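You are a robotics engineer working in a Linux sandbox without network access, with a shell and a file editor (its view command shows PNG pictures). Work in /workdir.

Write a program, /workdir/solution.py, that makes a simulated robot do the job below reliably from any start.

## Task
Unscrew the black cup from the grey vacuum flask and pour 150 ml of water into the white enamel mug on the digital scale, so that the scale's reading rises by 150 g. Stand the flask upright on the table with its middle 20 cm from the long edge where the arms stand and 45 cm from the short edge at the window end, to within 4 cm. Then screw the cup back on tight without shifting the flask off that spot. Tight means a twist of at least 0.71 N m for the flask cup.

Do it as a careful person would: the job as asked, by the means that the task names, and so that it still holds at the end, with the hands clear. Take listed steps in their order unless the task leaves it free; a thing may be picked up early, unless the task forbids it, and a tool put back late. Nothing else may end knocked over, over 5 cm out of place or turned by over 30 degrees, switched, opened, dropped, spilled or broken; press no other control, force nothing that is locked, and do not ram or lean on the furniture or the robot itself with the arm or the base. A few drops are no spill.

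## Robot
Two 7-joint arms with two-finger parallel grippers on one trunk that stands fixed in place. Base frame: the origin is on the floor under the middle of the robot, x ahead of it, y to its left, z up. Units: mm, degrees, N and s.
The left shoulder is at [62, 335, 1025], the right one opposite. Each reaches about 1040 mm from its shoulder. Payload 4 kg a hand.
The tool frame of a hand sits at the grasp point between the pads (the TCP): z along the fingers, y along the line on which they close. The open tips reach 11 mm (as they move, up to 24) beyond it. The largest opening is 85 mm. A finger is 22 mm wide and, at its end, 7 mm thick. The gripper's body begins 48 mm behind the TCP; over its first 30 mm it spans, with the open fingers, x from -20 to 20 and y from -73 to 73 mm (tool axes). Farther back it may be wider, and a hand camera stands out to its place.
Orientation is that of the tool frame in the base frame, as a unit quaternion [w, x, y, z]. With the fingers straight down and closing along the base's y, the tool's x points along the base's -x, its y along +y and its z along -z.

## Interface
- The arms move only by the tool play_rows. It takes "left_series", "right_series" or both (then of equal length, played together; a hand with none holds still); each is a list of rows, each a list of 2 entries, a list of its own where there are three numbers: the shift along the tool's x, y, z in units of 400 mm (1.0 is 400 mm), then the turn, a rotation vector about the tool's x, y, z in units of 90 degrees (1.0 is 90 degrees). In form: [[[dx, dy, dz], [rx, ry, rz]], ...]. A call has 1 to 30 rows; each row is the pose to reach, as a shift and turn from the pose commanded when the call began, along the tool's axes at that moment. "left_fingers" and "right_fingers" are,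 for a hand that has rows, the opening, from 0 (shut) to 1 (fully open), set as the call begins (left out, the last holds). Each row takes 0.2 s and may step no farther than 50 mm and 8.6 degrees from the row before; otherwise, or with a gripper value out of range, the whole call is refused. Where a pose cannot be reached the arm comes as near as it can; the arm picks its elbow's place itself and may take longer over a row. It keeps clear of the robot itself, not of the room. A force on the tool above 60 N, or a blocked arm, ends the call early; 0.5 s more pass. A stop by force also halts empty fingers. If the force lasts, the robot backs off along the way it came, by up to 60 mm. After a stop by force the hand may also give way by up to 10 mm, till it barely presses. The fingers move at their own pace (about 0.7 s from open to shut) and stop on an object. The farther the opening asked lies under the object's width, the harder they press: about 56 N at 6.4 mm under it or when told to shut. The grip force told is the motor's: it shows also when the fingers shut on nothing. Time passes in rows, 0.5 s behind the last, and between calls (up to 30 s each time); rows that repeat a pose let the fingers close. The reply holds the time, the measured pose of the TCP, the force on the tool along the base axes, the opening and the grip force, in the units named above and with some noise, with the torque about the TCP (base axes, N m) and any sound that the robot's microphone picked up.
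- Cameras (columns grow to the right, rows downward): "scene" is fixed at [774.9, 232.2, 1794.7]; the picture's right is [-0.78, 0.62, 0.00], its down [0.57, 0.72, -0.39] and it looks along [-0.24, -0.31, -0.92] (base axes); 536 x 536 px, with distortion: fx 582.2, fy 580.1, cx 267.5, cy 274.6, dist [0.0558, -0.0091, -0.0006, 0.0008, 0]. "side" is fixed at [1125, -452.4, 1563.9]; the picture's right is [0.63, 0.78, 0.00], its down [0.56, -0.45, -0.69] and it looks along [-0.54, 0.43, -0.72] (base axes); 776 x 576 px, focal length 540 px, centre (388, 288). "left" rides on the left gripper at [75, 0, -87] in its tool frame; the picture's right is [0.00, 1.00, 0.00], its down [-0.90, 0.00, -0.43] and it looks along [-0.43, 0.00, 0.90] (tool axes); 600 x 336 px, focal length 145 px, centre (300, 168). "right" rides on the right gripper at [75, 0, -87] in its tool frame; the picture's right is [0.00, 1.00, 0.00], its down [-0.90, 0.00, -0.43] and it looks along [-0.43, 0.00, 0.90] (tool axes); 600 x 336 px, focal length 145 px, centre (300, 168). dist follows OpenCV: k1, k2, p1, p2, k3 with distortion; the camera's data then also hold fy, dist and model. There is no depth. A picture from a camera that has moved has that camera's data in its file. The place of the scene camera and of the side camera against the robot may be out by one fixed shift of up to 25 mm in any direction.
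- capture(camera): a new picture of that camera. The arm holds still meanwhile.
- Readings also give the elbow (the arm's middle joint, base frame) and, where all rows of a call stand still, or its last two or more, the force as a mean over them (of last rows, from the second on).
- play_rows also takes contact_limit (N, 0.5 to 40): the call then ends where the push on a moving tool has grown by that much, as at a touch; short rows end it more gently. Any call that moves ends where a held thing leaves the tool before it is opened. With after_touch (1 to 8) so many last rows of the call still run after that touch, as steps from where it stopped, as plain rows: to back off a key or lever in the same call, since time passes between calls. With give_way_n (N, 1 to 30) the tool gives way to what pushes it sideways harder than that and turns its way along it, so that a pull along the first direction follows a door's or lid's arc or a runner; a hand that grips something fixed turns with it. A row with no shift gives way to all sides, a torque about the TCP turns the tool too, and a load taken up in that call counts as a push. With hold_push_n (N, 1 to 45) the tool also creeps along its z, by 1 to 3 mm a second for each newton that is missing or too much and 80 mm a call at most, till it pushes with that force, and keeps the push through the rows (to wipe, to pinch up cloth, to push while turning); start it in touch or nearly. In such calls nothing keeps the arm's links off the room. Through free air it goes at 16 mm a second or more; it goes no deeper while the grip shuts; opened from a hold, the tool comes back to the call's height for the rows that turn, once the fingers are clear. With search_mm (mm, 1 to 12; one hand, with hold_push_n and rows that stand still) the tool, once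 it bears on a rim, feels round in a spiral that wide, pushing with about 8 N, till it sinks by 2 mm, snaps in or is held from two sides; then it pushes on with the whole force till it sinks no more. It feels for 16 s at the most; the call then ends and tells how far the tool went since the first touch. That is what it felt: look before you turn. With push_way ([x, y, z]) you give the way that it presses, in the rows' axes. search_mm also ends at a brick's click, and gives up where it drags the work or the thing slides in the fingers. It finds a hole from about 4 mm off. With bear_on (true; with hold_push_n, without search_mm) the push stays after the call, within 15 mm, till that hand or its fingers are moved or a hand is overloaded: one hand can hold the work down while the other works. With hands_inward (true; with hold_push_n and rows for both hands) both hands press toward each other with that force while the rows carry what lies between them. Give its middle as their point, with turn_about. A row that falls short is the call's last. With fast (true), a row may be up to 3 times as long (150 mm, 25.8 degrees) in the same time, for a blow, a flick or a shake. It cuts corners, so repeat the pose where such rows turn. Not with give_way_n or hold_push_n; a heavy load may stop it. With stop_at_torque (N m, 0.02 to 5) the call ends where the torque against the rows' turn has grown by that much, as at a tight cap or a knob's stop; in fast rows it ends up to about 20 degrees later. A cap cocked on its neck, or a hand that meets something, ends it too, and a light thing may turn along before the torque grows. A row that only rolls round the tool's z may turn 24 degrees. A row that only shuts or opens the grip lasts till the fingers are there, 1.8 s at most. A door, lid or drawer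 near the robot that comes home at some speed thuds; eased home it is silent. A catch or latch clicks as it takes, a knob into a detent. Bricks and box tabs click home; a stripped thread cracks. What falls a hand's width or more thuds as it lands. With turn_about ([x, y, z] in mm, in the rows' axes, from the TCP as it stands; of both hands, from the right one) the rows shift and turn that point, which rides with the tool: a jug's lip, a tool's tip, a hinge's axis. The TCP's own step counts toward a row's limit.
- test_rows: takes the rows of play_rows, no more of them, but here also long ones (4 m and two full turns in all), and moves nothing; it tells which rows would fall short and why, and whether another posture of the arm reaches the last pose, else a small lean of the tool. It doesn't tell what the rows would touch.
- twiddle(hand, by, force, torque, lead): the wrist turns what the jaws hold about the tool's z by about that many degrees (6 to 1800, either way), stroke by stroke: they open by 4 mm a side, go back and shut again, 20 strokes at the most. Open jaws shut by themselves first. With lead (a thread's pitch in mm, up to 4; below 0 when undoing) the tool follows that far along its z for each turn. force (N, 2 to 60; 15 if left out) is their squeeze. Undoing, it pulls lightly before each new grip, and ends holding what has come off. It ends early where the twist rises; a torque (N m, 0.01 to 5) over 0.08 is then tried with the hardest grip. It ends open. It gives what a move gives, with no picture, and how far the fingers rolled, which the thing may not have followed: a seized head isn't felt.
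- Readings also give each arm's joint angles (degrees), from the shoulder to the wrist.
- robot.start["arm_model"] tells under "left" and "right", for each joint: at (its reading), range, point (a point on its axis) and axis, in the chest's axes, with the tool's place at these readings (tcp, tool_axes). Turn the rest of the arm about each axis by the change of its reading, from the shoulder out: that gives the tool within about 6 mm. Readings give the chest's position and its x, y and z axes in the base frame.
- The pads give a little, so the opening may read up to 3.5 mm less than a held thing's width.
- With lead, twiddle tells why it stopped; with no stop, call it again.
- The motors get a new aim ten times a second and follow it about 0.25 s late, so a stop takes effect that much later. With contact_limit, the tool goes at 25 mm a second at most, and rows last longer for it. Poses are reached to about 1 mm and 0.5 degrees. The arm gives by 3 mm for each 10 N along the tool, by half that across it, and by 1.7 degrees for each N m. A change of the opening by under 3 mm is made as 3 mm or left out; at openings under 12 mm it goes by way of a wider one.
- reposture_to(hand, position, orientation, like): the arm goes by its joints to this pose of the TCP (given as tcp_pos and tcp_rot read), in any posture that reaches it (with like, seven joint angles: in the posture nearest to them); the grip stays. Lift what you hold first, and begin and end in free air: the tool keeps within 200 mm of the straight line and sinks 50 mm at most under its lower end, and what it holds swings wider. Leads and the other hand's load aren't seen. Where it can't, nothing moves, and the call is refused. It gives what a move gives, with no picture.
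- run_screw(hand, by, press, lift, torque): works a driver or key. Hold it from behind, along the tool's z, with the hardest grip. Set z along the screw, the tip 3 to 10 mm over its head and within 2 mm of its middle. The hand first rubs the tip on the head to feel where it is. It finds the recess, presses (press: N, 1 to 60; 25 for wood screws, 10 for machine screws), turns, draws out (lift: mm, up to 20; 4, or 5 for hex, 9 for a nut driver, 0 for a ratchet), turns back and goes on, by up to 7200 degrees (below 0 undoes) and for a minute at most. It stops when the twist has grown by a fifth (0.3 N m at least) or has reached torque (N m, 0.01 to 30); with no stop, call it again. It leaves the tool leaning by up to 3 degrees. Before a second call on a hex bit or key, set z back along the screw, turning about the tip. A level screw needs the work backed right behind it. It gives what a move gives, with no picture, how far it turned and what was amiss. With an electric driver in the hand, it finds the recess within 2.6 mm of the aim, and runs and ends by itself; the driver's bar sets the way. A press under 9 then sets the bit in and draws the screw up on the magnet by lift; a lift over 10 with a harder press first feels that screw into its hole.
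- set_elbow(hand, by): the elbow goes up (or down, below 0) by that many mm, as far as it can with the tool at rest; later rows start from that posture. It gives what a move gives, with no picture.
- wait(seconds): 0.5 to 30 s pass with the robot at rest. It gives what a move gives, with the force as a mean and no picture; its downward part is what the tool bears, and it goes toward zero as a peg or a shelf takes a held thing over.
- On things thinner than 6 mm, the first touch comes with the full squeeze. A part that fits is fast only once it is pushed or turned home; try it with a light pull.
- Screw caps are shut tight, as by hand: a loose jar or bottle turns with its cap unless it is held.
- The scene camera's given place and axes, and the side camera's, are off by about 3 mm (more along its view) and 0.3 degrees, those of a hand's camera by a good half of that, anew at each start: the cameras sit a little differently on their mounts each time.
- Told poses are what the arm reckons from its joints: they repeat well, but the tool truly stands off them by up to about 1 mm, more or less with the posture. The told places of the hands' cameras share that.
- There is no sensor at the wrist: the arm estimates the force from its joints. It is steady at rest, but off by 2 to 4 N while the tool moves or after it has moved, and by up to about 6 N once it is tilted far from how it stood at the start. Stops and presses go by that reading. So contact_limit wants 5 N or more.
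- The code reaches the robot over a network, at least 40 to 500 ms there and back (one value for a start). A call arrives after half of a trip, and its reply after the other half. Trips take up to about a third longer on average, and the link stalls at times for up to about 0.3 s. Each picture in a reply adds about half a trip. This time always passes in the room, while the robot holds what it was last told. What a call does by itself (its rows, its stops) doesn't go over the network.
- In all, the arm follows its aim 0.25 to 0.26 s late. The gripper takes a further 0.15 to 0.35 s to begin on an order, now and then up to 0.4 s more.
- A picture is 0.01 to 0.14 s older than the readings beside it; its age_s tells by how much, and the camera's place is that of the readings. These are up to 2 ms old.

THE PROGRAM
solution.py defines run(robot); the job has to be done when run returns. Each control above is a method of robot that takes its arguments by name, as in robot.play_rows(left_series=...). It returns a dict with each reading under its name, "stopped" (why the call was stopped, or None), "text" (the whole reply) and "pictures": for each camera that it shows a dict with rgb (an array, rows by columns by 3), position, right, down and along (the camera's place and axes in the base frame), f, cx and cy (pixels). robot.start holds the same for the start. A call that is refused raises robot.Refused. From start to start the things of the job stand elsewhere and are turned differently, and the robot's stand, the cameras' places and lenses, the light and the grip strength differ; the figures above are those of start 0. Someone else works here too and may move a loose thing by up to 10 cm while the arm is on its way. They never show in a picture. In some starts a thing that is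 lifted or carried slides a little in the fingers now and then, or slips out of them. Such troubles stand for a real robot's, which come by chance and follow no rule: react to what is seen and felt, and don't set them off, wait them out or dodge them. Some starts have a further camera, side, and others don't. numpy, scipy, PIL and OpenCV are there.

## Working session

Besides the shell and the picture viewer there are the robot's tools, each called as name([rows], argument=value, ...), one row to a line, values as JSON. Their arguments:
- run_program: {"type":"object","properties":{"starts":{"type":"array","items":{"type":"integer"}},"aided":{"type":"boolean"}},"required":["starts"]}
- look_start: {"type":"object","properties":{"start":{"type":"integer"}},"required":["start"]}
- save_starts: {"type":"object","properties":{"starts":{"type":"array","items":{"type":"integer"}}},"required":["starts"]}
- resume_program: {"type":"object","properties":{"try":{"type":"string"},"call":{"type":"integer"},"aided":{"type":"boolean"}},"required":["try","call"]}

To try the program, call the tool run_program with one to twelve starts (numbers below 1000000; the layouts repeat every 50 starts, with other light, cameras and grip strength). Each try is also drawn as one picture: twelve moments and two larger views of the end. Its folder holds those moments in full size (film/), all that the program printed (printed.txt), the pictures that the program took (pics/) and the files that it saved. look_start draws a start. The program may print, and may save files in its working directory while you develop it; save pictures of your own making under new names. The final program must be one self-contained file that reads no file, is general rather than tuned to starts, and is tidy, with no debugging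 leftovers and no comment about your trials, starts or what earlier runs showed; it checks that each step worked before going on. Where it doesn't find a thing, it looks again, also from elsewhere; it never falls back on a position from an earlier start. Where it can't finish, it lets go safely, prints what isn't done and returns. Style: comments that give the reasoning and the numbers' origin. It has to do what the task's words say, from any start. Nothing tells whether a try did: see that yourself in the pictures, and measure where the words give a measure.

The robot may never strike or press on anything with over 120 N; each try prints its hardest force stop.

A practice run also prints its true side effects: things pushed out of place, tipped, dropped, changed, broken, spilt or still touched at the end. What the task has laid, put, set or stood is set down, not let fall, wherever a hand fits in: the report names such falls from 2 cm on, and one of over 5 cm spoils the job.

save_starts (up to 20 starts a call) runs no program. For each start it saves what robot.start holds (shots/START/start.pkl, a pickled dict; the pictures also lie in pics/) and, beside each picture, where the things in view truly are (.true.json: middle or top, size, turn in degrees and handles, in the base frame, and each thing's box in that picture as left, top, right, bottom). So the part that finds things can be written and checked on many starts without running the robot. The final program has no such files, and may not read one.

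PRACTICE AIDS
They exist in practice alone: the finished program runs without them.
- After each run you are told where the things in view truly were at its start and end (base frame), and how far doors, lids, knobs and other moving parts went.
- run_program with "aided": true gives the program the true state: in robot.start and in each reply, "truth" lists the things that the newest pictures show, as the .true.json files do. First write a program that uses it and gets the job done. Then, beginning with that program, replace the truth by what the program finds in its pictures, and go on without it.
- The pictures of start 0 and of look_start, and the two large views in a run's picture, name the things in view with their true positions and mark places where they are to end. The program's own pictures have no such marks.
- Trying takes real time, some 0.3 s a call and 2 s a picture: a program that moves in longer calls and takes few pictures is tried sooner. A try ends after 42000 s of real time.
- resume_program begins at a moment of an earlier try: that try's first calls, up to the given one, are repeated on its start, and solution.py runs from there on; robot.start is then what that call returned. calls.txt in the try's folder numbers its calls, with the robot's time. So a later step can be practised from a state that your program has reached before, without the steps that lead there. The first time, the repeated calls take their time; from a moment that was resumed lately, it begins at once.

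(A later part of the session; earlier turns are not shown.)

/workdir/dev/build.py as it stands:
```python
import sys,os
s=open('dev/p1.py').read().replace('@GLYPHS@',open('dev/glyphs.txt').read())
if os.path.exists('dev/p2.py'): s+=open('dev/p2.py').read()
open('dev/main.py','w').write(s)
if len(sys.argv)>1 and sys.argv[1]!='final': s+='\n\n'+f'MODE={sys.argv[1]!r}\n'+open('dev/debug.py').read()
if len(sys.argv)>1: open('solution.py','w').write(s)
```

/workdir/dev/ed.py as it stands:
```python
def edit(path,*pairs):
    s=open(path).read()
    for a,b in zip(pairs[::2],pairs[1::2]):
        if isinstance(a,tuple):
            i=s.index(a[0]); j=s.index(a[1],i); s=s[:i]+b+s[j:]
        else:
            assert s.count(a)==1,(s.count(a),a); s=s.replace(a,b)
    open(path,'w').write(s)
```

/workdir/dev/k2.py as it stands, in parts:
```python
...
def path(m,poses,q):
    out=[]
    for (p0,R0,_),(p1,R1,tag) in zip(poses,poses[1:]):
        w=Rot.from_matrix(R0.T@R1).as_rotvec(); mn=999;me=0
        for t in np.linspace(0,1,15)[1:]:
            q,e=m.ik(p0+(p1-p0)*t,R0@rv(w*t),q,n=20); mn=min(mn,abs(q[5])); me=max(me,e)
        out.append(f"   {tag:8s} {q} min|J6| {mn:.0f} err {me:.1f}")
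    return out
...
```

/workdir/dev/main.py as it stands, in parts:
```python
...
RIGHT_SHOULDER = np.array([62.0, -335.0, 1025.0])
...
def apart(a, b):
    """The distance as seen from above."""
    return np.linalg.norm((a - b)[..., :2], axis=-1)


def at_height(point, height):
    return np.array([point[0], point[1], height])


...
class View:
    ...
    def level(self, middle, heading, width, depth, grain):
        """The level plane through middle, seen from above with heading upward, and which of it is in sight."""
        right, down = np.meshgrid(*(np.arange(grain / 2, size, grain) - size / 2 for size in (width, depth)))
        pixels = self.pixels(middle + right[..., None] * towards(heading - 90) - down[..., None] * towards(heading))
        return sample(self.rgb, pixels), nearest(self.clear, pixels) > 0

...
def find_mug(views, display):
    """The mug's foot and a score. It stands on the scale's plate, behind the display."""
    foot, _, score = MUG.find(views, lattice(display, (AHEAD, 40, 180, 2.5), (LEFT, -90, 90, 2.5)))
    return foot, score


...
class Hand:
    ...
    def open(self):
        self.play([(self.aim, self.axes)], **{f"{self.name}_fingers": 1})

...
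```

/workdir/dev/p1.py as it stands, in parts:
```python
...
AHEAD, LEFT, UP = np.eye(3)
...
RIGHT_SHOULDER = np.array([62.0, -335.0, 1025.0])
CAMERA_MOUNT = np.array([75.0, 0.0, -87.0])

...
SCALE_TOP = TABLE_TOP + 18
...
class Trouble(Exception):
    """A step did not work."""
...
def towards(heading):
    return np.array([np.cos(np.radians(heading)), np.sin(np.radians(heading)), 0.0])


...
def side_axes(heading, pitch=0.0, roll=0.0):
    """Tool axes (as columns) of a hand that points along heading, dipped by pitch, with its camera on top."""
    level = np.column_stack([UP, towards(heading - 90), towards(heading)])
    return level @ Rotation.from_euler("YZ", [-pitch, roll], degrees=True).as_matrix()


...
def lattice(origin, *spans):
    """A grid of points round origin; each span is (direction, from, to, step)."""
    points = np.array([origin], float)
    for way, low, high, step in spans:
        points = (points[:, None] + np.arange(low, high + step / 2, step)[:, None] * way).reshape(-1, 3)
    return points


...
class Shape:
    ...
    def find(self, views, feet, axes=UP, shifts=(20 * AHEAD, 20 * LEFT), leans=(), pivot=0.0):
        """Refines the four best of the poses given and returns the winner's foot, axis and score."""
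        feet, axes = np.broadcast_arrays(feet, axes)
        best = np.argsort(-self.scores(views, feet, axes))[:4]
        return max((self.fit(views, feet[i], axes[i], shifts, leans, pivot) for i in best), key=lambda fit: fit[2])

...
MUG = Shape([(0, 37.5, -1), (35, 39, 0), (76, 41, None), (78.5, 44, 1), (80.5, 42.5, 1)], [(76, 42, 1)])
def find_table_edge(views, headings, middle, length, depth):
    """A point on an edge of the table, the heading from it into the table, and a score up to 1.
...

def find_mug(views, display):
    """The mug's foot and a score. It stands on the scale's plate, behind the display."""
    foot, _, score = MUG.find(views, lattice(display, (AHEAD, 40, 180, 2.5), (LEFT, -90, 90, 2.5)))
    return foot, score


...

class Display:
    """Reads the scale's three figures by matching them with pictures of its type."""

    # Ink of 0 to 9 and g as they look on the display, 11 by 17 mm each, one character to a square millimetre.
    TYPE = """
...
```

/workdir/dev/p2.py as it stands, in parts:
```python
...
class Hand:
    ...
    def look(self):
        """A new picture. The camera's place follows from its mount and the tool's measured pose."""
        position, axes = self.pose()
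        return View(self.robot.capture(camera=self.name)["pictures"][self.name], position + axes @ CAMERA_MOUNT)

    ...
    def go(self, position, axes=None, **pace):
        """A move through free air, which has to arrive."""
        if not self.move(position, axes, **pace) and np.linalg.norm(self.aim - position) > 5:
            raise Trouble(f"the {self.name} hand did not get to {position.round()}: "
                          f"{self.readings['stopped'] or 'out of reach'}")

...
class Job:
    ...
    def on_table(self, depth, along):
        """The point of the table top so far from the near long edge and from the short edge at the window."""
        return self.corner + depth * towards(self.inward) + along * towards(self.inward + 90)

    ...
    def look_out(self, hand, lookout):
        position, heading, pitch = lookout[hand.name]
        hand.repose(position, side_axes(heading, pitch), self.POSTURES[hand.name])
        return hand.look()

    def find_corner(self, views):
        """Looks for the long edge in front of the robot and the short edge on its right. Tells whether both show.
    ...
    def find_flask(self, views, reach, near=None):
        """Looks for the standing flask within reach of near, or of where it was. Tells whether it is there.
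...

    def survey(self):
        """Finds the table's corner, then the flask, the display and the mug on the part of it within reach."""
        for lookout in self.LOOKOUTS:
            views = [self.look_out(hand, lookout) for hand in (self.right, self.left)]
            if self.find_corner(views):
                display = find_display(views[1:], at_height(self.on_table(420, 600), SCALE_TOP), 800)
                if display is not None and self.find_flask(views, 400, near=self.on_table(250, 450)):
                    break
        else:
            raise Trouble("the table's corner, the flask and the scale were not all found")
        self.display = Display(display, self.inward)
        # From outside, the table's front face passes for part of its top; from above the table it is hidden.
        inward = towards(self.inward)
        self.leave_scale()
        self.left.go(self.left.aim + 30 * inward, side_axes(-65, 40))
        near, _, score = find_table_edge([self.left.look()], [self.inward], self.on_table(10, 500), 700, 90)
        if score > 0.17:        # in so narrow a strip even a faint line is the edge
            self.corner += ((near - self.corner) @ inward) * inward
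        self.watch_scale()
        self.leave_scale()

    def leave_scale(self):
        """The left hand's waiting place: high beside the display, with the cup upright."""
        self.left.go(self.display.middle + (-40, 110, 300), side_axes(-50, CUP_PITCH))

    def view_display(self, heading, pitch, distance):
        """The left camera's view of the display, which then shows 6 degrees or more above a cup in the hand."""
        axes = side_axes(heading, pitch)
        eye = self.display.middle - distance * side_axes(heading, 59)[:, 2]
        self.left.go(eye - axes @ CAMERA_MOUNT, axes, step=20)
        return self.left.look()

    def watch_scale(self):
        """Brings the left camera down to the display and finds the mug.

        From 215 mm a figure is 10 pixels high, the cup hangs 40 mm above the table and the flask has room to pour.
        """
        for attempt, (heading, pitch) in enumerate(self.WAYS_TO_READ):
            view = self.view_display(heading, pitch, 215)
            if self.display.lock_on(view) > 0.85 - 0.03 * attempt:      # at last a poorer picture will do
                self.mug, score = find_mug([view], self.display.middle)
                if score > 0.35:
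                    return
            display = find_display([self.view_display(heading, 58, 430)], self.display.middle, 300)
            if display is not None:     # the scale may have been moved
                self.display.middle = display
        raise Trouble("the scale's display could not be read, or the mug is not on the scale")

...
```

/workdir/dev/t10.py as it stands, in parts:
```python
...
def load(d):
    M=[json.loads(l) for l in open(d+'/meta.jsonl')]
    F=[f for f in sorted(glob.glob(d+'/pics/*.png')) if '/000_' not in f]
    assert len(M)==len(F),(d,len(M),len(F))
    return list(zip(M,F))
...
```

run_program(starts=[2033,2134,2235,2336,2437,2538,2639,2706,2822,2904,3011,3124], aided=true)

```text
start 2033: the program ran to its end; ended at 452 s after 297 calls; force stops 0; side effects: none; picture: runs/022_start2033/film.png
truly, at the start (base frame, mm): vacuum flask middle [760.0, -81.0, 876.0], turned -129.0 degrees; enamel mug middle [818.0, 55.0, 808.0], turned -90.0 degrees; work table front top [760.0, -50.0, 750.0], turned -90.0 degrees; flask cup middle [760.0, -81.0, 982.0], turned -129.0 degrees
truly, at the end (base frame, mm): vacuum flask middle [809.0, -103.0, 876.0], turned 170.0 degrees; enamel mug middle [818.0, 55.0, 808.0], turned -90.0 degrees; work table front top [760.0, -50.0, 750.0], turned -90.0 degrees; flask cup middle [809.0, -103.0, 982.0], turned -132.0 degrees; marker pen middle [675.0, -370.0, 759.0], turned -70.0 degrees; digital scale tare button middle [714.0, 15.0, 769.0], slid to -0.0 (shut 0.0, open 2.0); rag middle [839.0, -380.0, 751.0], its own corners [[786.0, -307.0, 751.0], [795.0, -456.0, 751.0], [799.0, -459.0, 753.0], [786.0, -310.0, 753.0]], 53% lying open; pick-up magnet middle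 [710.0, -480.0, 785.0], turned -90.0 degrees; digital scale middle [800.0, 70.0, 759.0], turned -90.0 degrees; counting tub middle [1000.0, -250.0, 775.0], turned -87.0 degrees; reject tub middle [1000.0, -435.0, 775.0], turned -94.0 degrees
truly, parts that move: digital scale tare button slides from 0 (shut) to 2 (open) mm: -0 at the start, -0 to -0 on the way, -0 at the end
The scale's reading rose by 150 g.
All done.

start 2134: the program ran to its end; ended at 377 s after 278 calls; force stops 0; side effects: none; picture: runs/022_start2134/film.png
truly, at the start (base frame, mm): vacuum flask middle [730.0, -147.0, 876.0], turned 99.0 degrees; enamel mug middle [918.0, 55.0, 808.0], turned -90.0 degrees; work table front top [860.0, -50.0, 750.0], turned -90.0 degrees
truly, at the end (base frame, mm): vacuum flask middle [901.0, -100.0, 876.0], turned 44.0 degrees; enamel mug middle [918.0, 55.0, 808.0], turned -90.0 degrees; work table front top [860.0, -50.0, 750.0], turned -90.0 degrees; flask cup middle [901.0, -100.0, 982.0], turned 100.0 degrees; marker pen middle [775.0, -370.0, 759.0], turned -70.0 degrees; digital scale tare button middle [814.0, 15.0, 769.0], slid to -0.0 (shut 0.0, open 2.0); rag middle [939.0, -380.0, 751.0], its own corners [[886.0, -307.0, 751.0], [895.0, -456.0, 751.0], [899.0, -459.0, 753.0], [886.0, -310.0, 753.0]], 53% lying open; pick-up magnet middle [810.0, -480.0, 785.0], turned -90.0 degrees; digital scale middle [900.0, 70.0, 759.0], turned -90.0 degrees; counting tub middle [1100.0, -250.0, 775.0], turned -87.0 degrees; reject tub middle [1100.0, -435.0, 775.0], turned -94.0 degrees; heaped strip middle [1032.0, 223.0, 755.0], turned 1.0 degrees; heaped strip middle [1028.0, 235.0, 756.0], turned -38.0 degrees
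truly, parts that move: digital scale tare button slides from 0 (shut) to 2 (open) mm: -0 at the start, -0 to -0 on the way, -0 at the end
The scale's reading rose by 153 g.
All done.

start 2235: the program ran to its end; ended at 395 s after 262 calls; force stops 0; side effects: none; picture: runs/022_start2235/film.png
truly, at the start (base frame, mm): vacuum flask middle [824.0, -203.0, 876.0], turned -64.0 degrees; enamel mug middle [868.0, 5.0, 808.0], turned -90.0 degrees; work table front top [810.0, -100.0, 750.0], turned -90.0 degrees
truly, at the end (base frame, mm): vacuum flask middle [853.0, -149.0, 876.0], turned -114.0 degrees; enamel mug middle [868.0, 5.0, 808.0], turned -90.0 degrees; work table front top [810.0, -100.0, 750.0], turned -90.0 degrees; flask cup middle [853.0, -149.0, 982.0], turned -74.0 degrees; marker pen middle [725.0, -420.0, 759.0], turned -70.0 degrees; digital scale tare button middle [764.0, -35.0, 769.0], slid to -0.0 (shut 0.0, open 2.0); rag middle [889.0, -430.0, 751.0], its own corners [[836.0, -357.0, 751.0], [845.0, -506.0, 751.0], [849.0, -509.0, 753.0], [836.0, -360.0, 753.0]], 53% lying open; pick-up magnet middle [760.0, -530.0, 785.0], turned -90.0 degrees; digital scale middle [850.0, 20.0, 759.0], turned -90.0 degrees; counting tub middle [1050.0, -300.0, 775.0], turned -87.0 degrees; reject tub middle [1050.0, -485.0, 775.0], turned -94.0 degrees
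truly, parts that move: digital scale tare button slides from 0 (shut) to 2 (open) mm: -0 at the start, -0 to -0 on the way, -0 at the end
The scale's reading rose by 154 g.
All done.

start 2336: the program ran to its end; ended at 392 s after 267 calls; force stops 0; side effects: none; picture: runs/022_start2336/film.png
truly, at the start (base frame, mm): vacuum flask middle [853.0, -173.0, 876.0], turned -3.0 degrees; enamel mug middle [818.0, 5.0, 808.0], turned -90.0 degrees; work table front top [760.0, -100.0, 750.0], turned -90.0 degrees
truly, at the end (base frame, mm): vacuum flask middle [791.0, -154.0, 876.0], turned -36.0 degrees; enamel mug middle [818.0, 5.0, 808.0], turned -90.0 degrees; work table front top [760.0, -100.0, 750.0], turned -90.0 degrees; flask cup middle [791.0, -154.0, 982.0], turned 5.0 degrees; marker pen middle [675.0, -420.0, 759.0], turned -70.0 degrees; digital scale tare button middle [714.0, -35.0, 769.0], slid to -0.0 (shut 0.0, open 2.0); rag middle [839.0, -430.0, 751.0], its own corners [[786.0, -357.0, 751.0], [795.0, -506.0, 751.0], [799.0, -509.0, 753.0], [786.0, -360.0, 753.0]], 53% lying open; pick-up magnet middle [710.0, -530.0, 785.0], turned -90.0 degrees; digital scale middle [800.0, 20.0, 759.0], turned -90.0 degrees; counting tub middle [1000.0, -300.0, 775.0], turned -87.0 degrees; reject tub middle [1000.0, -485.0, 775.0], turned -94.0 degrees
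truly, parts that move: digital scale tare button slides from 0 (shut) to 2 (open) mm: -0 at the start, -0 to -0 on the way, -0 at the end
The scale's reading rose by 151 g.
All done.

start 2437: the program ran to its end; ended at 439 s after 272 calls; force stops 0; side effects: none; picture: runs/022_start2437/film.png
truly, at the start (base frame, mm): vacuum flask middle [700.0, -125.0, 876.0], turned -138.0 degrees; enamel mug middle [868.0, 55.0, 808.0], turned -90.0 degrees; work table front top [810.0, -50.0, 750.0], turned -90.0 degrees; flask cup middle [700.0, -125.0, 982.0], turned -138.0 degrees
truly, at the end (base frame, mm): vacuum flask middle [852.0, -109.0, 876.0], turned 173.0 degrees; enamel mug middle [868.0, 55.0, 808.0], turned -90.0 degrees; work table front top [810.0, -50.0, 750.0], turned -90.0 degrees; flask cup middle [852.0, -109.0, 982.0], turned -125.0 degrees; marker pen middle [725.0, -370.0, 759.0], turned -70.0 degrees; digital scale tare button middle [764.0, 15.0, 769.0], slid to -0.0 (shut 0.0, open 2.0); rag middle [889.0, -380.0, 751.0], its own corners [[836.0, -307.0, 751.0], [845.0, -456.0, 751.0], [849.0, -458.0, 753.0], [836.0, -310.0, 753.0]], 53% lying open; pick-up magnet middle [760.0, -480.0, 785.0], turned -90.0 degrees; digital scale middle [850.0, 70.0, 759.0], turned -90.0 degrees; counting tub middle [1050.0, -250.0, 775.0], turned -87.0 degrees; reject tub middle [1050.0, -435.0, 775.0], turned -94.0 degrees; spare strip middle [1185.0, -236.0, 755.0], turned -93.0 degrees
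truly, parts that move: digital scale tare button slides from 0 (shut) to 2 (open) mm: -0 at the start, -0 to -0 on the way, -0 at the end
The scale's reading rose by 152 g.
All done.

start 2538: the program ran to its end; ended at 385 s after 269 calls; force stops 0; side effects: none; picture: runs/022_start2538/film.png
truly, at the start (base frame, mm): vacuum flask middle [887.0, -123.0, 876.0], turned 153.0 degrees; enamel mug middle [918.0, 55.0, 808.0], turned -90.0 degrees; work table front top [860.0, -50.0, 750.0], turned -90.0 degrees
truly, at the end (base frame, mm): vacuum flask middle [905.0, -99.0, 876.0], turned 120.0 degrees; enamel mug middle [918.0, 55.0, 808.0], turned -90.0 degrees; work table front top [860.0, -50.0, 750.0], turned -90.0 degrees; flask cup middle [905.0, -99.0, 982.0], turned 162.0 degrees; marker pen middle [775.0, -370.0, 759.0], turned -70.0 degrees; digital scale tare button middle [814.0, 15.0, 769.0], slid to -0.0 (shut 0.0, open 2.0); rag middle [939.0, -380.0, 751.0], its own corners [[886.0, -307.0, 751.0], [895.0, -456.0, 751.0], [899.0, -459.0, 753.0], [886.0, -310.0, 753.0]], 53% lying open; pick-up magnet middle [810.0, -480.0, 785.0], turned -90.0 degrees; digital scale middle [900.0, 70.0, 759.0], turned -90.0 degrees; counting tub middle [1100.0, -250.0, 775.0], turned -87.0 degrees; reject tub middle [1100.0, -435.0, 775.0], turned -94.0 degrees
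truly, parts that move: digital scale tare button slides from 0 (shut) to 2 (open) mm: -0 at the start, -0 to -0 on the way, -0 at the end
The scale's reading rose by 147 g.
All done.

start 2639: the program ran to its end; ended at 400 s after 253 calls; force stops 0; side effects: none; picture: runs/022_start2639/film.png
truly, at the start (base frame, mm): vacuum flask middle [858.0, -129.0, 876.0], turned 100.0 degrees; enamel mug middle [818.0, 55.0, 808.0], turned -90.0 degrees; work table front top [760.0, -50.0, 750.0], turned -90.0 degrees
truly, at the end (base frame, mm): vacuum flask middle [801.0, -101.0, 876.0], turned 65.0 degrees; enamel mug middle [818.0, 55.0, 808.0], turned -90.0 degrees; work table front top [760.0, -50.0, 750.0], turned -90.0 degrees; flask cup middle [801.0, -101.0, 982.0], turned 112.0 degrees; marker pen middle [675.0, -370.0, 759.0], turned -70.0 degrees; digital scale tare button middle [714.0, 15.0, 769.0], slid to -0.0 (shut 0.0, open 2.0); rag middle [839.0, -380.0, 751.0], its own corners [[786.0, -307.0, 751.0], [795.0, -456.0, 751.0], [799.0, -458.0, 753.0], [786.0, -310.0, 753.0]], 53% lying open; pick-up magnet middle [710.0, -480.0, 785.0], turned -90.0 degrees; digital scale middle [800.0, 70.0, 759.0], turned -90.0 degrees; counting tub middle [1000.0, -250.0, 775.0], turned -87.0 degrees; reject tub middle [1000.0, -435.0, 775.0], turned -94.0 degrees
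truly, parts that move: digital scale tare button slides from 0 (shut) to 2 (open) mm: -0 at the start, -0 to -0 on the way, -0 at the end
The scale's reading rose by 153 g.
All done.

start 2706: the program ran to its end; ended at 406 s after 286 calls; force stops 0; side effects: none; picture: runs/022_start2706/film.png
truly, at the start (base frame, mm): vacuum flask middle [739.0, -291.0, 876.0], turned 95.0 degrees; enamel mug middle [918.0, 5.0, 808.0], turned -90.0 degrees; work table front top [860.0, -100.0, 750.0], turned -90.0 degrees
truly, at the end (base frame, mm): vacuum flask middle [907.0, -153.0, 876.0], turned 69.0 degrees; enamel mug middle [918.0, 5.0, 808.0], turned -90.0 degrees; work table front top [860.0, -100.0, 750.0], turned -90.0 degrees; flask cup middle [907.0, -153.0, 982.0], turned 118.0 degrees; marker pen middle [775.0, -420.0, 759.0], turned -70.0 degrees; digital scale tare button middle [814.0, -35.0, 769.0], slid to -0.0 (shut 0.0, open 2.0); rag middle [939.0, -430.0, 751.0], its own corners [[886.0, -357.0, 751.0], [895.0, -506.0, 751.0], [899.0, -509.0, 753.0], [886.0, -360.0, 753.0]], 53% lying open; pick-up magnet middle [810.0, -530.0, 785.0], turned -90.0 degrees; digital scale middle [900.0, 20.0, 759.0], turned -90.0 degrees; counting tub middle [1100.0, -300.0, 775.0], turned -87.0 degrees; reject tub middle [1100.0, -485.0, 775.0], turned -94.0 degrees
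truly, parts that move: digital scale tare button slides from 0 (shut) to 2 (open) mm: -0 at the start, -0 to -0 on the way, -0 at the end
The scale's reading rose by 150 g.
All done.

start 2822: the program ran to its end; ended at 378 s after 262 calls; force stops 0; side effects: none; picture: runs/022_start2822/film.png
truly, at the start (base frame, mm): vacuum flask middle [951.0, -204.0, 876.0], turned -82.0 degrees; enamel mug middle [918.0, 5.0, 808.0], turned -90.0 degrees; work table front top [860.0, -100.0, 750.0], turned -90.0 degrees
truly, at the end (base frame, mm): vacuum flask middle [907.0, -163.0, 876.0], turned -113.0 degrees; enamel mug middle [918.0, 5.0, 808.0], turned -90.0 degrees; work table front top [860.0, -100.0, 750.0], turned -90.0 degrees; flask cup middle [907.0, -163.0, 982.0], turned -73.0 degrees; marker pen middle [775.0, -420.0, 759.0], turned -70.0 degrees; rag middle [939.0, -430.0, 751.0], its own corners [[886.0, -357.0, 751.0], [895.0, -506.0, 751.0], [899.0, -508.0, 753.0], [886.0, -360.0, 753.0]], 53% lying open; digital scale tare button middle [814.0, -35.0, 769.0], slid to -0.0 (shut 0.0, open 2.0); pick-up magnet middle [810.0, -530.0, 785.0], turned -90.0 degrees; digital scale middle [900.0, 20.0, 759.0], turned -90.0 degrees; counting tub middle [1100.0, -300.0, 775.0], turned -87.0 degrees; reject tub middle [1100.0, -485.0, 775.0], turned -94.0 degrees; heaped strip middle [1032.0, 174.0, 755.0], turned 1.0 degrees; heaped strip middle [1028.0, 185.0, 756.0], turned -38.0 degrees; heaped strip middle [1035.0, 182.0, 751.0], turned -60.0 degrees; heaped strip middle [1031.0, 192.0, 755.0], turned -48.0 degrees; heaped strip middle [1040.0, 184.0, 753.0], turned -38.0 degrees
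truly, parts that move: digital scale tare button slides from 0 (shut) to 2 (open) mm: -0 at the start, -0 to -0 on the way, -0 at the end
The scale's reading rose by 151 g.
All done.

start 2904: the program ran to its end; ended at 377 s after 274 calls; force stops 0; side effects: none; picture: runs/022_start2904/film.png
truly, at the start (base frame, mm): vacuum flask middle [788.0, -190.0, 876.0], turned 10.0 degrees; enamel mug middle [918.0, 5.0, 808.0], turned -90.0 degrees; work table front top [860.0, -100.0, 750.0], turned -90.0 degrees
truly, at the end (base frame, mm): vacuum flask middle [898.0, -147.0, 876.0], turned -36.0 degrees; enamel mug middle [918.0, 5.0, 808.0], turned -90.0 degrees; work table front top [860.0, -100.0, 750.0], turned -90.0 degrees; flask cup middle [898.0, -147.0, 982.0], turned -4.0 degrees; marker pen middle [775.0, -420.0, 759.0], turned -70.0 degrees; digital scale tare button middle [814.0, -35.0, 769.0], slid to -0.0 (shut 0.0, open 2.0); rag middle [939.0, -430.0, 751.0], its own corners [[886.0, -357.0, 751.0], [895.0, -506.0, 751.0], [899.0, -509.0, 753.0], [886.0, -360.0, 753.0]], 53% lying open; pick-up magnet middle [810.0, -530.0, 785.0], turned -90.0 degrees; digital scale middle [900.0, 20.0, 759.0], turned -90.0 degrees; counting tub middle [1100.0, -300.0, 775.0], turned -87.0 degrees; reject tub middle [1100.0, -485.0, 775.0], turned -94.0 degrees; heaped strip middle [1032.0, 173.0, 755.0], turned 1.0 degrees
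truly, parts that move: digital scale tare button slides from 0 (shut) to 2 (open) mm: -0 at the start, -0 to -0 on the way, -0 at the end
The scale's reading rose by 150 g.
All done.

start 3011: the program ran to its end; ended at 28 s after 5 calls; force stops 0; side effects: none; picture: runs/022_start3011/film.png
truly, at the start (base frame, mm): vacuum flask middle [801.0, -163.0, 876.0], turned 55.0 degrees; enamel mug middle [918.0, 105.0, 808.0], turned -90.0 degrees; work table front top [860.0, 0.0, 750.0], turned -90.0 degrees
truly, at the end (base frame, mm): vacuum flask middle [801.0, -163.0, 876.0], turned 55.0 degrees; enamel mug middle [918.0, 105.0, 808.0], turned -90.0 degrees; work table front top [860.0, 0.0, 750.0], turned -90.0 degrees; flask cup middle [801.0, -163.0, 982.0], turned 55.0 degrees; counting tub middle [1100.0, -200.0, 775.0], turned -87.0 degrees; digital scale tare button middle [814.0, 65.0, 769.0], slid to -0.0 (shut 0.0, open 2.0); digital scale middle [900.0, 120.0, 759.0], turned -90.0 degrees; rag middle [939.0, -330.0, 751.0], its own corners [[886.0, -257.0, 751.0], [895.0, -406.0, 751.0], [899.0, -409.0, 753.0], [886.0, -260.0, 753.0]], 53% lying open; pick-up magnet middle [810.0, -430.0, 785.0], turned -90.0 degrees; marker pen middle [775.0, -320.0, 759.0], turned -70.0 degrees; top-up tub middle [1270.0, -200.0, 775.0], turned -92.0 degrees
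truly, parts that move: digital scale tare button slides from 0 (shut) to 2 (open) mm: -0 at the start, -0 to -0 on the way, -0 at the end
Could not unscrew the cup: the left hand did not get to [1045. -117. 1068.]: out of reach
Not done: unscrew the cup; pour 150 g; stand the flask on its spot; screw the cup on tight

start 3124: the program ran to its end; ended at 388 s after 256 calls; force stops 0; side effects: none; picture: runs/022_start3124/film.png
truly, at the start (base frame, mm): vacuum flask middle [695.0, -298.0, 876.0], turned -173.0 degrees; enamel mug middle [818.0, 5.0, 808.0], turned -90.0 degrees; work table front top [760.0, -100.0, 750.0], turned -90.0 degrees; flask cup middle [695.0, -298.0, 982.0], turned -173.0 degrees
truly, at the end (base frame, mm): vacuum flask middle [800.0, -147.0, 876.0], turned 146.0 degrees; enamel mug middle [818.0, 5.0, 808.0], turned -90.0 degrees; work table front top [760.0, -100.0, 750.0], turned -90.0 degrees; flask cup middle [800.0, -147.0, 982.0], turned 157.0 degrees; marker pen middle [675.0, -420.0, 759.0], turned -70.0 degrees; digital scale tare button middle [714.0, -35.0, 769.0], slid to -0.0 (shut 0.0, open 2.0); rag middle [839.0, -430.0, 751.0], its own corners [[786.0, -357.0, 751.0], [795.0, -506.0, 751.0], [799.0, -508.0, 753.0], [786.0, -360.0, 753.0]], 53% lying open; digital scale middle [800.0, 20.0, 759.0], turned -90.0 degrees; pick-up magnet middle [710.0, -530.0, 785.0], turned -90.0 degrees; counting tub middle [1000.0, -300.0, 775.0], turned -87.0 degrees; reject tub middle [1000.0, -485.0, 775.0], turned -94.0 degrees
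truly, parts that move: digital scale tare button slides from 0 (shut) to 2 (open) mm: -0 at the start, -0 to -0 on the way, -0 at the end
The scale's reading rose by 153 g.
All done.
```

```bash
cd /workdir && cut -c1-150 runs/022_start3011/log.txt; mkdir -p dev/keep && for d in runs/01[89]_* runs/02*; do n=$(basename $d); mkdir -p dev/keep/$n; python3 - $d <<'EOF'
import sys,json,glob,shutil,os
d=sys.argv[1]; M=[json.loads(l) for l in open(d+'/meta.jsonl')]; F=[f for f in sorted(glob.glob(d+'/pics/*.png')) if '/000_' not in f]
for m,f in zip(M,F):
    if m['tag'] in('survey/look_out','open_flask/survey') or (m['tag']=='watch_scale/view_display' and m['left_tcp_pos'][2]>950):
        o='dev/keep/'+os.path.basename(d)+'/'+os.path.basename(f); shutil.copy(f,o); shutil.copy(f[:-3]+'json',o[:-3]+'json'); json.dump(m,open(o[:-3]+'meta','w'))
EOF
done; ls dev/keep | wc -l; python3 -c "
from PIL import Image
a=Image.open('runs/022_start3011/pics/006_left.png').crop((150,90,450,258)).resize((900,504),Image.BICUBIC); b=Image.open('runs/022_start3011/pics/003_right.png')
c=Image.new('RGB',(900,840)); c.paste(a,(0,0)); c.paste(b,(0,504)); c.save('dev/z.png')"
```

```text
  1 t=9.9 w=12 survey/look_out R repo p=[ 540.1 -399.9 1089.7] dp=[ 0.1  0.1 -0.3] az=20 F=[-0.5 -2.3 -0.5] Tz=-0.09,-0.12 o=85.3 J=[-70  21 -34 136  
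  3 t=18.6 w=25 survey/look_out L repo p=[ 539.9  199.8 1089.6] dp=[-0.1 -0.2 -0.4] az=-30 F=[1.7 2.6 1.3] Tz=-0.54,-0.32 o=85.3 J=[-21  15 -17 144  3
    FIND_TABLE_EDGE -> (array([672.5,   0.4, 750. ]), 1, np.float64(0.5084927101034068)) 
    FIND_TABLE_EDGE -> (array([1031.2, -497.9,  750. ]), 91, np.float64(0.7675500349564985)) 
    FIND4 open_flask/survey mug  [922.1 121.5 768. ] tilt=0.0 s=0.32 
    FIND4 open_flask/survey mug  [1160.5 -171.5  768. ] tilt=0.0 s=0.35 
    FIND4 open_flask/survey mug  [1448.2 -284.1  768. ] tilt=0.0 s=0.04 
    FIND4 open_flask/survey mug  [1441.4 -227.5  768. ] tilt=0.0 s=-0.02 
    FIND_DISPLAY -> [1084.8 -226.8  768. ] 
    FIND4 survey/find_flask shut  [ 801.9 -158.3  750. ] tilt=0.0 s=0.63 err=[0.9 4.7 0.5] truetilt=0
  5 t=27.5 w=40 survey/leave_scale L play p=[ 973.1  -72.8 1070.9] dp=[-71.7  44.    2.9] az=-47 F=[ 0.7 -0.4  0.1] Tz=0.06,-0.04 o=85.3 J=[  14   81 
43
```

View /workdir/dev/z.png

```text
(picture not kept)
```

```bash
cd /workdir && ls dev/keep | wc -l && cat > dev/t11.py <<'EOF'
import sys; sys.path.insert(0,'dev')
from t10 import *
import main,os
def cands(views,middle,size):
    total=count=0
    for view in views:
        plane, seen = view.level(middle, 0, size, size, 4)
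        plane = cv2.GaussianBlur(plane, (0, 0), 2)
        light = plane.mean(2) + 30
        green = (plane[..., 1] - (plane[..., 0] + plane[..., 2]) / 2) / light
        ring = [(8, -8), (8, 0), (8, 8), (0, 12), (4, -10)]
        greens, lights = (np.array([np.roll(layer, step, (0, 1)) for step in ring]) for layer in (green, light))
        even = np.clip(2 - 4 * np.ptp(np.log(lights), axis=0), 0, 1) * (light > 0.95 * lights.min(0))
        total, count = total + (green - greens.max(0)) * even * (green < 0.12) * seen, count + seen
    tint = total / np.maximum(count, 1)
    peaks = np.argwhere((tint == cv2.dilate(tint, np.ones((21, 21)))) & (tint > 0.005))
    return [(middle + np.r_[size / 2 - 2 - 4 * p, 0],tint[tuple(p)]) for p in sorted(peaks,key=lambda p:-tint[tuple(p)])]
def sets():
    for d in sorted(glob.glob('dev/keep/*')):
        L=[(json.load(open(f[:-3]+'meta')),f) for f in sorted(glob.glob(d+'/*.png'))]
        sc=next(np.array(m['truth']['digital scale']['centre']) for m,f in L if 'digital scale' in m['truth'])
        yield d[9:],L,at_height(sc+(-86,0,0),768),at_height(sc+(-200,-620,0),750)
if __name__=='__main__':
  for name,L,true,corner in sets():
    o=[]
    for i,(m,f) in enumerate(L):
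        if m['cam']!='left' or m['tag'].endswith('view_display'): continue
        v=view(m,f); far=m['tag']=='survey/look_out'
        C=cands([v],at_height(corner+(400,600,0),768),800) if far else cands([v],true+(5,-5,0),300)
        C=[c for c in C if apart(c[0],RIGHT_SHOULDER)<960][:4]
        R=[(apart(p,true)<35,t,find_mug([v],p)[1]) for p,t in C]
        b=lambda ok:max([(s+10*min(t,.03),t,s) for k,t,s in R if k==ok] or [(0,0,0)])
        o.append(('F' if far else 'N')+' %.2f(%.3f,%.2f)/%.2f'%(*b(True),b(False)[0]))
    print(name[:3]+name[9:],' '.join(o),flush=True)
EOF
python3 dev/t11.py
```

```text
43
0181029 F 0.77(0.043,0.47)/0.31 N 0.58(0.042,0.28)/0.23
0181131 F 0.80(0.041,0.50)/0.29 N 0.66(0.044,0.36)/0.33
018118 F 0.82(0.026,0.56)/0.40 N 0.72(0.030,0.42)/0.28
0181232 F 0.75(0.040,0.45)/0.36 N 0.68(0.045,0.38)/0.42
018219 F 0.78(0.051,0.48)/0.41 N 0.67(0.046,0.37)/0.52
018320 F 0.61(0.027,0.34)/0.40 N 0.67(0.044,0.37)/0.33
018421 F 0.69(0.044,0.39)/0.45 N 0.65(0.026,0.39)/0.00
018523 F 0.55(0.038,0.25)/0.32 N 0.64(0.031,0.34)/0.31
018625 F 0.67(0.022,0.46)/0.31 N 0.66(0.041,0.36)/0.29
018726 F 0.65(0.028,0.37)/0.37 N 0.68(0.044,0.38)/0.33
018827 F 0.68(0.027,0.40)/0.25 N 0.66(0.045,0.36)/0.38
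018928 F 0.66(0.029,0.37)/0.30 N 0.64(0.048,0.34)/0.41
01933 F 0.79(0.034,0.49)/0.49 F 0.67(0.048,0.37)/0.29 N 0.67(0.035,0.37)/0.47
01934 F 0.73(0.043,0.43)/0.29 F 0.76(0.045,0.46)/0.24 N 0.65(0.042,0.35)/0.00
01935 F 0.82(0.042,0.52)/0.31 F 0.74(0.050,0.44)/0.22 N 0.71(0.044,0.41)/0.45
01936 F 0.75(0.034,0.45)/0.36 F 0.69(0.050,0.39)/0.34
01937 F 0.65(0.042,0.35)/0.45 F 0.72(0.046,0.42)/0.47 N 0.67(0.038,0.37)/0.45Traceback (most recent call last):
  File "/workdir/dev/t11.py", line 21, in sets
    sc=next(np.array(m['truth']['digital scale']['centre']) for m,f in L if 'digital scale' in m['truth'])
StopIteration

The above exception was the direct cause of the following exception:

Traceback (most recent call last):
  File "/workdir/dev/t11.py", line 24, in <module>
    for name,L,true,corner in sets():
                              ~~~~^^
RuntimeError: generator raised StopIteration
```

```bash
cd /workdir && sed -i "s/sc=next(np.array(m\['truth'\]\['digital scale'\]\['centre'\]) for m,f in L if 'digital scale' in m\['truth'\])/sc=next(np.array(m['truth']['enamel mug']['centre'])+(-18,15,0) for m,f in L if 'enamel mug' in m['truth'])/; s/  for name,L,true,corner in sets():/  for name,L,true,corner in list(sets())[17:]:/" dev/t11.py && python3 dev/t11.py
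```

```text
01938 F 0.72(0.035,0.42)/0.25 F 0.78(0.044,0.48)/0.24
02022 F 0.75(0.036,0.45)/0.27 F 0.67(0.050,0.37)/0.00 N 0.72(0.046,0.42)/0.00
02034 F 0.73(0.043,0.43)/0.29 F 0.76(0.044,0.46)/0.21 F 0.67(0.029,0.38)/0.31 N 0.75(0.041,0.45)/0.00
02035 F 0.82(0.042,0.52)/0.31 F 0.75(0.048,0.45)/0.20 F 0.78(0.045,0.48)/0.67 N 0.67(0.046,0.37)/0.54
02036 F 0.77(0.033,0.47)/0.39 F 0.64(0.050,0.34)/0.35 F 0.81(0.036,0.51)/0.37 N 0.60(0.041,0.30)/0.21
02038 F 0.72(0.034,0.42)/0.50 F 0.82(0.048,0.52)/0.00 F 0.59(0.020,0.39)/0.30 N 0.70(0.048,0.40)/0.00
02039 F 0.57(0.041,0.27)/0.31 F 0.62(0.045,0.32)/0.27 N 0.63(0.045,0.33)/0.38
0204 F 0.71(0.041,0.41)/0.43 F 0.63(0.048,0.33)/0.31 F 0.68(0.038,0.38)/0.25 N 0.75(0.050,0.45)/0.00
0206 F 0.80(0.039,0.50)/0.27 F 0.71(0.048,0.41)/0.19 N 0.70(0.046,0.40)/0.19
02133 F 0.76(0.037,0.46)/0.70 F 0.70(0.049,0.40)/0.29 F 0.79(0.032,0.49)/0.57 N 0.72(0.036,0.42)/0.52
02136 F 0.77(0.033,0.47)/0.40 F 0.60(0.051,0.30)/0.21 F 0.77(0.037,0.47)/0.42 N 0.65(0.039,0.35)/0.29
02154 F 0.91(0.040,0.61)/0.31 F 0.74(0.050,0.44)/0.00 N 0.67(0.045,0.37)/0.16
02175 F 0.76(0.027,0.49)/0.38 F 0.67(0.051,0.37)/0.33 F 0.68(0.031,0.38)/0.33 N 0.67(0.042,0.37)/0.44
02186 F 0.67(0.037,0.37)/0.26 F 0.59(0.050,0.29)/0.34 F 0.65(0.044,0.35)/0.32 N 0.66(0.049,0.36)/0.22
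0222033 F 0.75(0.042,0.45)/0.29 N 0.70(0.042,0.40)/0.00
0222134 F 0.69(0.042,0.39)/0.28 N 0.66(0.044,0.36)/0.00
0222235 F 0.80(0.042,0.50)/0.24 N 0.70(0.034,0.40)/0.36
0222336 F 0.75(0.038,0.45)/0.32 N 0.67(0.043,0.37)/0.41
0222437 F 0.68(0.045,0.38)/0.50 N 0.74(0.046,0.44)/0.19
0222538 F 0.78(0.035,0.48)/0.24 N 0.65(0.051,0.35)/0.41
0222639 F 0.72(0.043,0.42)/0.31 N 0.65(0.037,0.35)/0.23
0222706 F 0.86(0.041,0.56)/0.27 N 0.66(0.036,0.36)/0.00
0222822 F 0.76(0.042,0.46)/0.00 N 0.66(0.041,0.36)/0.00
0222904 F 0.75(0.039,0.45)/0.00 N 0.70(0.044,0.40)/0.00
0223011 F 0.62(0.048,0.32)/0.00
0223124 F 0.62(0.015,0.47)/0.32 N 0.59(0.041,0.29)/0.30
```

```bash
cd /workdir && python3 - <<'EOF'
import sys; sys.path.insert(0,'dev')
from ed import edit
edit('dev/p1.py',
("def find_mug(views, display):","class Display:"),
'''def find_mug(view, display):
    """The mug's foot and a score. It stands on the scale's plate, behind the display."""
    foot, _, score = MUG.find([view], lattice(display, (AHEAD, 40, 180, 2.5), (LEFT, -90, 90, 2.5)))
    return foot, score


def find_display(view, middle, size):
    """The place near middle that looks most like the scale's pale green display with the mug behind it, or None."""
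    plane, seen = view.level(middle, 0, size, size, 4)
    plane = cv2.GaussianBlur(plane, (0, 0), 2)
    light = plane.mean(2) + 30
    green = (plane[..., 1] - (plane[..., 0] + plane[..., 2]) / 2) / light
    # It is about 0.03 greener, and no darker, than the even grey plate 30 to 50 mm behind and beside it.
    ring = [(8, -8), (8, 0), (8, 8), (0, 12), (4, -10)]
    greens, lights = (np.array([np.roll(layer, step, (0, 1)) for step in ring]) for layer in (green, light))
    even = np.clip(2 - 4 * np.ptp(np.log(lights), axis=0), 0, 1) * (light > 0.95 * lights.min(0))
    tint = (green - greens.max(0)) * even * (green < 0.12) * seen
    peaks = (tint == cv2.dilate(tint, np.ones((21, 21)))) & (tint > 0.008)
    places = middle + (size / 2 - 2 - 4 * np.argwhere(peaks)) @ (AHEAD, LEFT)
    tints = tint[peaks]
    within_reach = [i for i in np.argsort(-tints) if apart(places[i] + 100 * AHEAD, RIGHT_SHOULDER) < REACH]
    best = (None, 0.52)     # the display scores about 0.6 to 0.8, other places under 0.5
    for i in within_reach[:4]:
        score = find_mug(view, places[i])[1] + 10 * min(tints[i], 0.03)
        if score > best[1]:
            best = (places[i], score)
    return best[0]


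''',
'''CAMERA_MOUNT = np.array''','''REACH = 1040
CAMERA_MOUNT = np.array''')
edit('dev/p2.py',
("    def survey(self):","    def leave_scale(self):"),
'''    def find_scale(self, view):
        """Looks for the display from afar, then makes sure of it from above. Tells whether it is there."""
        display = find_display(view, at_height(self.on_table(420, 600), SCALE_TOP), 800)
        if display is None:
            return False
        self.display, inward = Display(display, self.inward), towards(self.inward)
        self.leave_scale()
        self.left.go(self.left.aim + 30 * inward, side_axes(-65, 40))
        view = self.left.look()
        # From outside, the table's front face passes for part of its top; from above the table it is hidden.
        near, _, score = find_table_edge([view], [self.inward], self.on_table(10, 500), 700, 90)
        if score > 0.17:        # in so narrow a strip even a faint line is the edge
            self.corner += ((near - self.corner) @ inward) * inward
        self.display.middle = find_display(view, display, 300)
        return self.display.middle is not None

    def survey(self):
        """Finds the table's corner, then the flask, the scale and the mug on the part of it within reach."""
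        for lookout in self.LOOKOUTS:
            views = [self.look_out(hand, lookout) for hand in (self.right, self.left)]
            if (self.find_corner(views) and self.find_flask(views, 400, near=self.on_table(250, 450))
                    and self.find_scale(views[1])):
                break
        else:
            raise Trouble("the table's corner, the flask and the scale were not all found")
        self.watch_scale()
        self.leave_scale()

''',
"self.mug, score = find_mug([view], self.display.middle)\n                if score > 0.35:",
"self.mug, score = find_mug(view, self.display.middle)\n                if score > 0.35:",
"find_display([self.view_display(heading, 58, 430)], self.display.middle, 300)",
"find_display(self.view_display(heading, 58, 430), self.display.middle, 300)",
"find_mug([view], self.display.middle)","find_mug(view, self.display.middle)",
)
EOF
python3 dev/build.py && cat > dev/t12.py <<'EOF'
import sys; sys.path.insert(0,'dev')
from t11 import *
for name,L,true,corner in sets():
    o=[]; d=true
    for m,f in L:
        if m['cam']!='left': continue
        v=view(m,f); far=m['tag']=='survey/look_out'
        r=find_display(v,at_height(corner+(400,600,0),768),800) if far else find_display(v,d,300)
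        if far and r is not None: d=r
        o.append(('F' if far else 'W' if m['tag'].endswith('display') else 'N')+('--' if r is None else '%d,%d'%tuple((r-true)[:2])))
    print(name[:3]+name[9:],' '.join(o),end=' | ',flush=True)
v.rgb[:]=100; print(find_display(v,true,300))
EOF
python3 dev/t12.py | fold -w 200; grep -h "watch_scale mug\| pour mug" runs/022*/log.txt | grep -o 's=[0-9.]*' | sort | head -4 | xargs; grep -h LOCK_ON runs/022*/log.txt | awk '{print $3}' | sort -n | head -4 | xargs;  grep -h SURVEY runs/022*/log.txt | cut -c20-60; grep -h FIND_TABLE_EDGE runs/022_*/log.txt | sed -E 's/.*, (np.float[0-9]+\()?([0-9.]{4})[0-9]*\)?\).*/\2/' | xargs
```

```text
0181029 F4,2 N0,14 | 0181131 F-4,-2 N-4,10 | 018118 F4,14 N0,14 | 0181232 F4,2 N0,6 | 018219 F4,2 N0,10 | 018320 F8,10 N4,14 | 018421 F-4,-6 N0,18 | 018523 F4,6 N4,22 | 018625 F0,18 N0,18 | 018726 F0,
6 N0,10 | 018827 F8,14 N0,2 | 018928 F4,18 N0,10 | 01933 F4,18 F4,-2 N4,18 W-4,-10 | 01934 F0,2 F-4,-6 N0,14 | 01935 F0,2 F0,2 N4,18 | 01936 F0,-2 F4,2 | 01937 F0,-2 F0,-2 N0,14 W0,18 | 01938 F4,-10 F
0,-2 | 02022 F4,6 F0,2 N0,10 W0,-6 | 02034 F0,2 F-4,-6 F0,-6 N0,14 W-4,-10 | 02035 F0,2 F0,-2 F0,-2 N4,14 W0,2 | 02036 F0,-2 F4,2 F4,-10 N4,14 W0,-6 | 02038 F4,-10 F4,-2 F0,-10 N0,-2 W-4,-14 | 02039 F
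4,-2 F4,2 N0,10 W0,-2 | 0204 F0,-2 F4,2 F0,-6 N0,10 W0,6 | 0206 F0,-2 F0,-2 N0,10 W0,18 | 02133 F8,18 F4,2 F0,-10 N4,14 W0,18 | 02136 F0,-2 F0,-2 F4,-6 N4,14 W4,2 | 02154 F0,-2 F0,-2 N0,14 W0,-6 | 021
75 F0,-10 F0,-2 F4,-10 N0,10 W0,-6 | 02186 F-4,-2 F0,2 F0,-2 N0,10 W4,-6 | 0222033 F4,2 N4,10 | 0222134 F4,2 N0,2 | 0222235 F4,-6 N0,18 | 0222336 F0,-2 N0,14 | 0222437 F-4,-2 N0,10 W-4,-2 | 0222538 F0
,-6 N0,2 | 0222639 F0,6 N0,18 | 0222706 F0,-2 N0,14 | 0222822 F4,-2 N0,14 | 0222904 F0,-2 N0,14 | 0223011 F4,2 | 0223124 F0,10 N0,6 | None
s=0.08 s=0.45 s=0.46 s=0.47
0.8455131 0.8550512 0.8631255 0.88944286
(array([ 603. , -552.5,  750. ]), 0, arra
(array([ 702. , -549.5,  750. ]), 0, arra
(array([ 651. , -597.5,  750. ]), 0, arra
(array([ 600. , -603.5,  750. ]), 0, arra
(array([ 663.8, -561.3,  750. ]), 1, arra
(array([ 702. , -549.5,  750. ]), 0, arra
(array([ 600. , -549.5,  750. ]), 0, arra
(array([ 699. , -603.5,  750. ]), 0, arra
(array([ 702. , -609.5,  750. ]), 0, arra
(array([ 699. , -597.5,  750. ]), 0, arra
(array([ 600. , -597.5,  750. ]), 0, arra
0.83 0.73 0.81 0.65 0.75 0.32 0.63 0.77 0.80 0.81 0.74 0.78 0.63 0.73 0.25 0.73 0.79 0.74 0.80 0.70 0.66 0.66 0.79 0.47 0.77 0.79 0.81 0.74 0.78 0.78 0.50 0.76 0.71 0.75 0.59
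```

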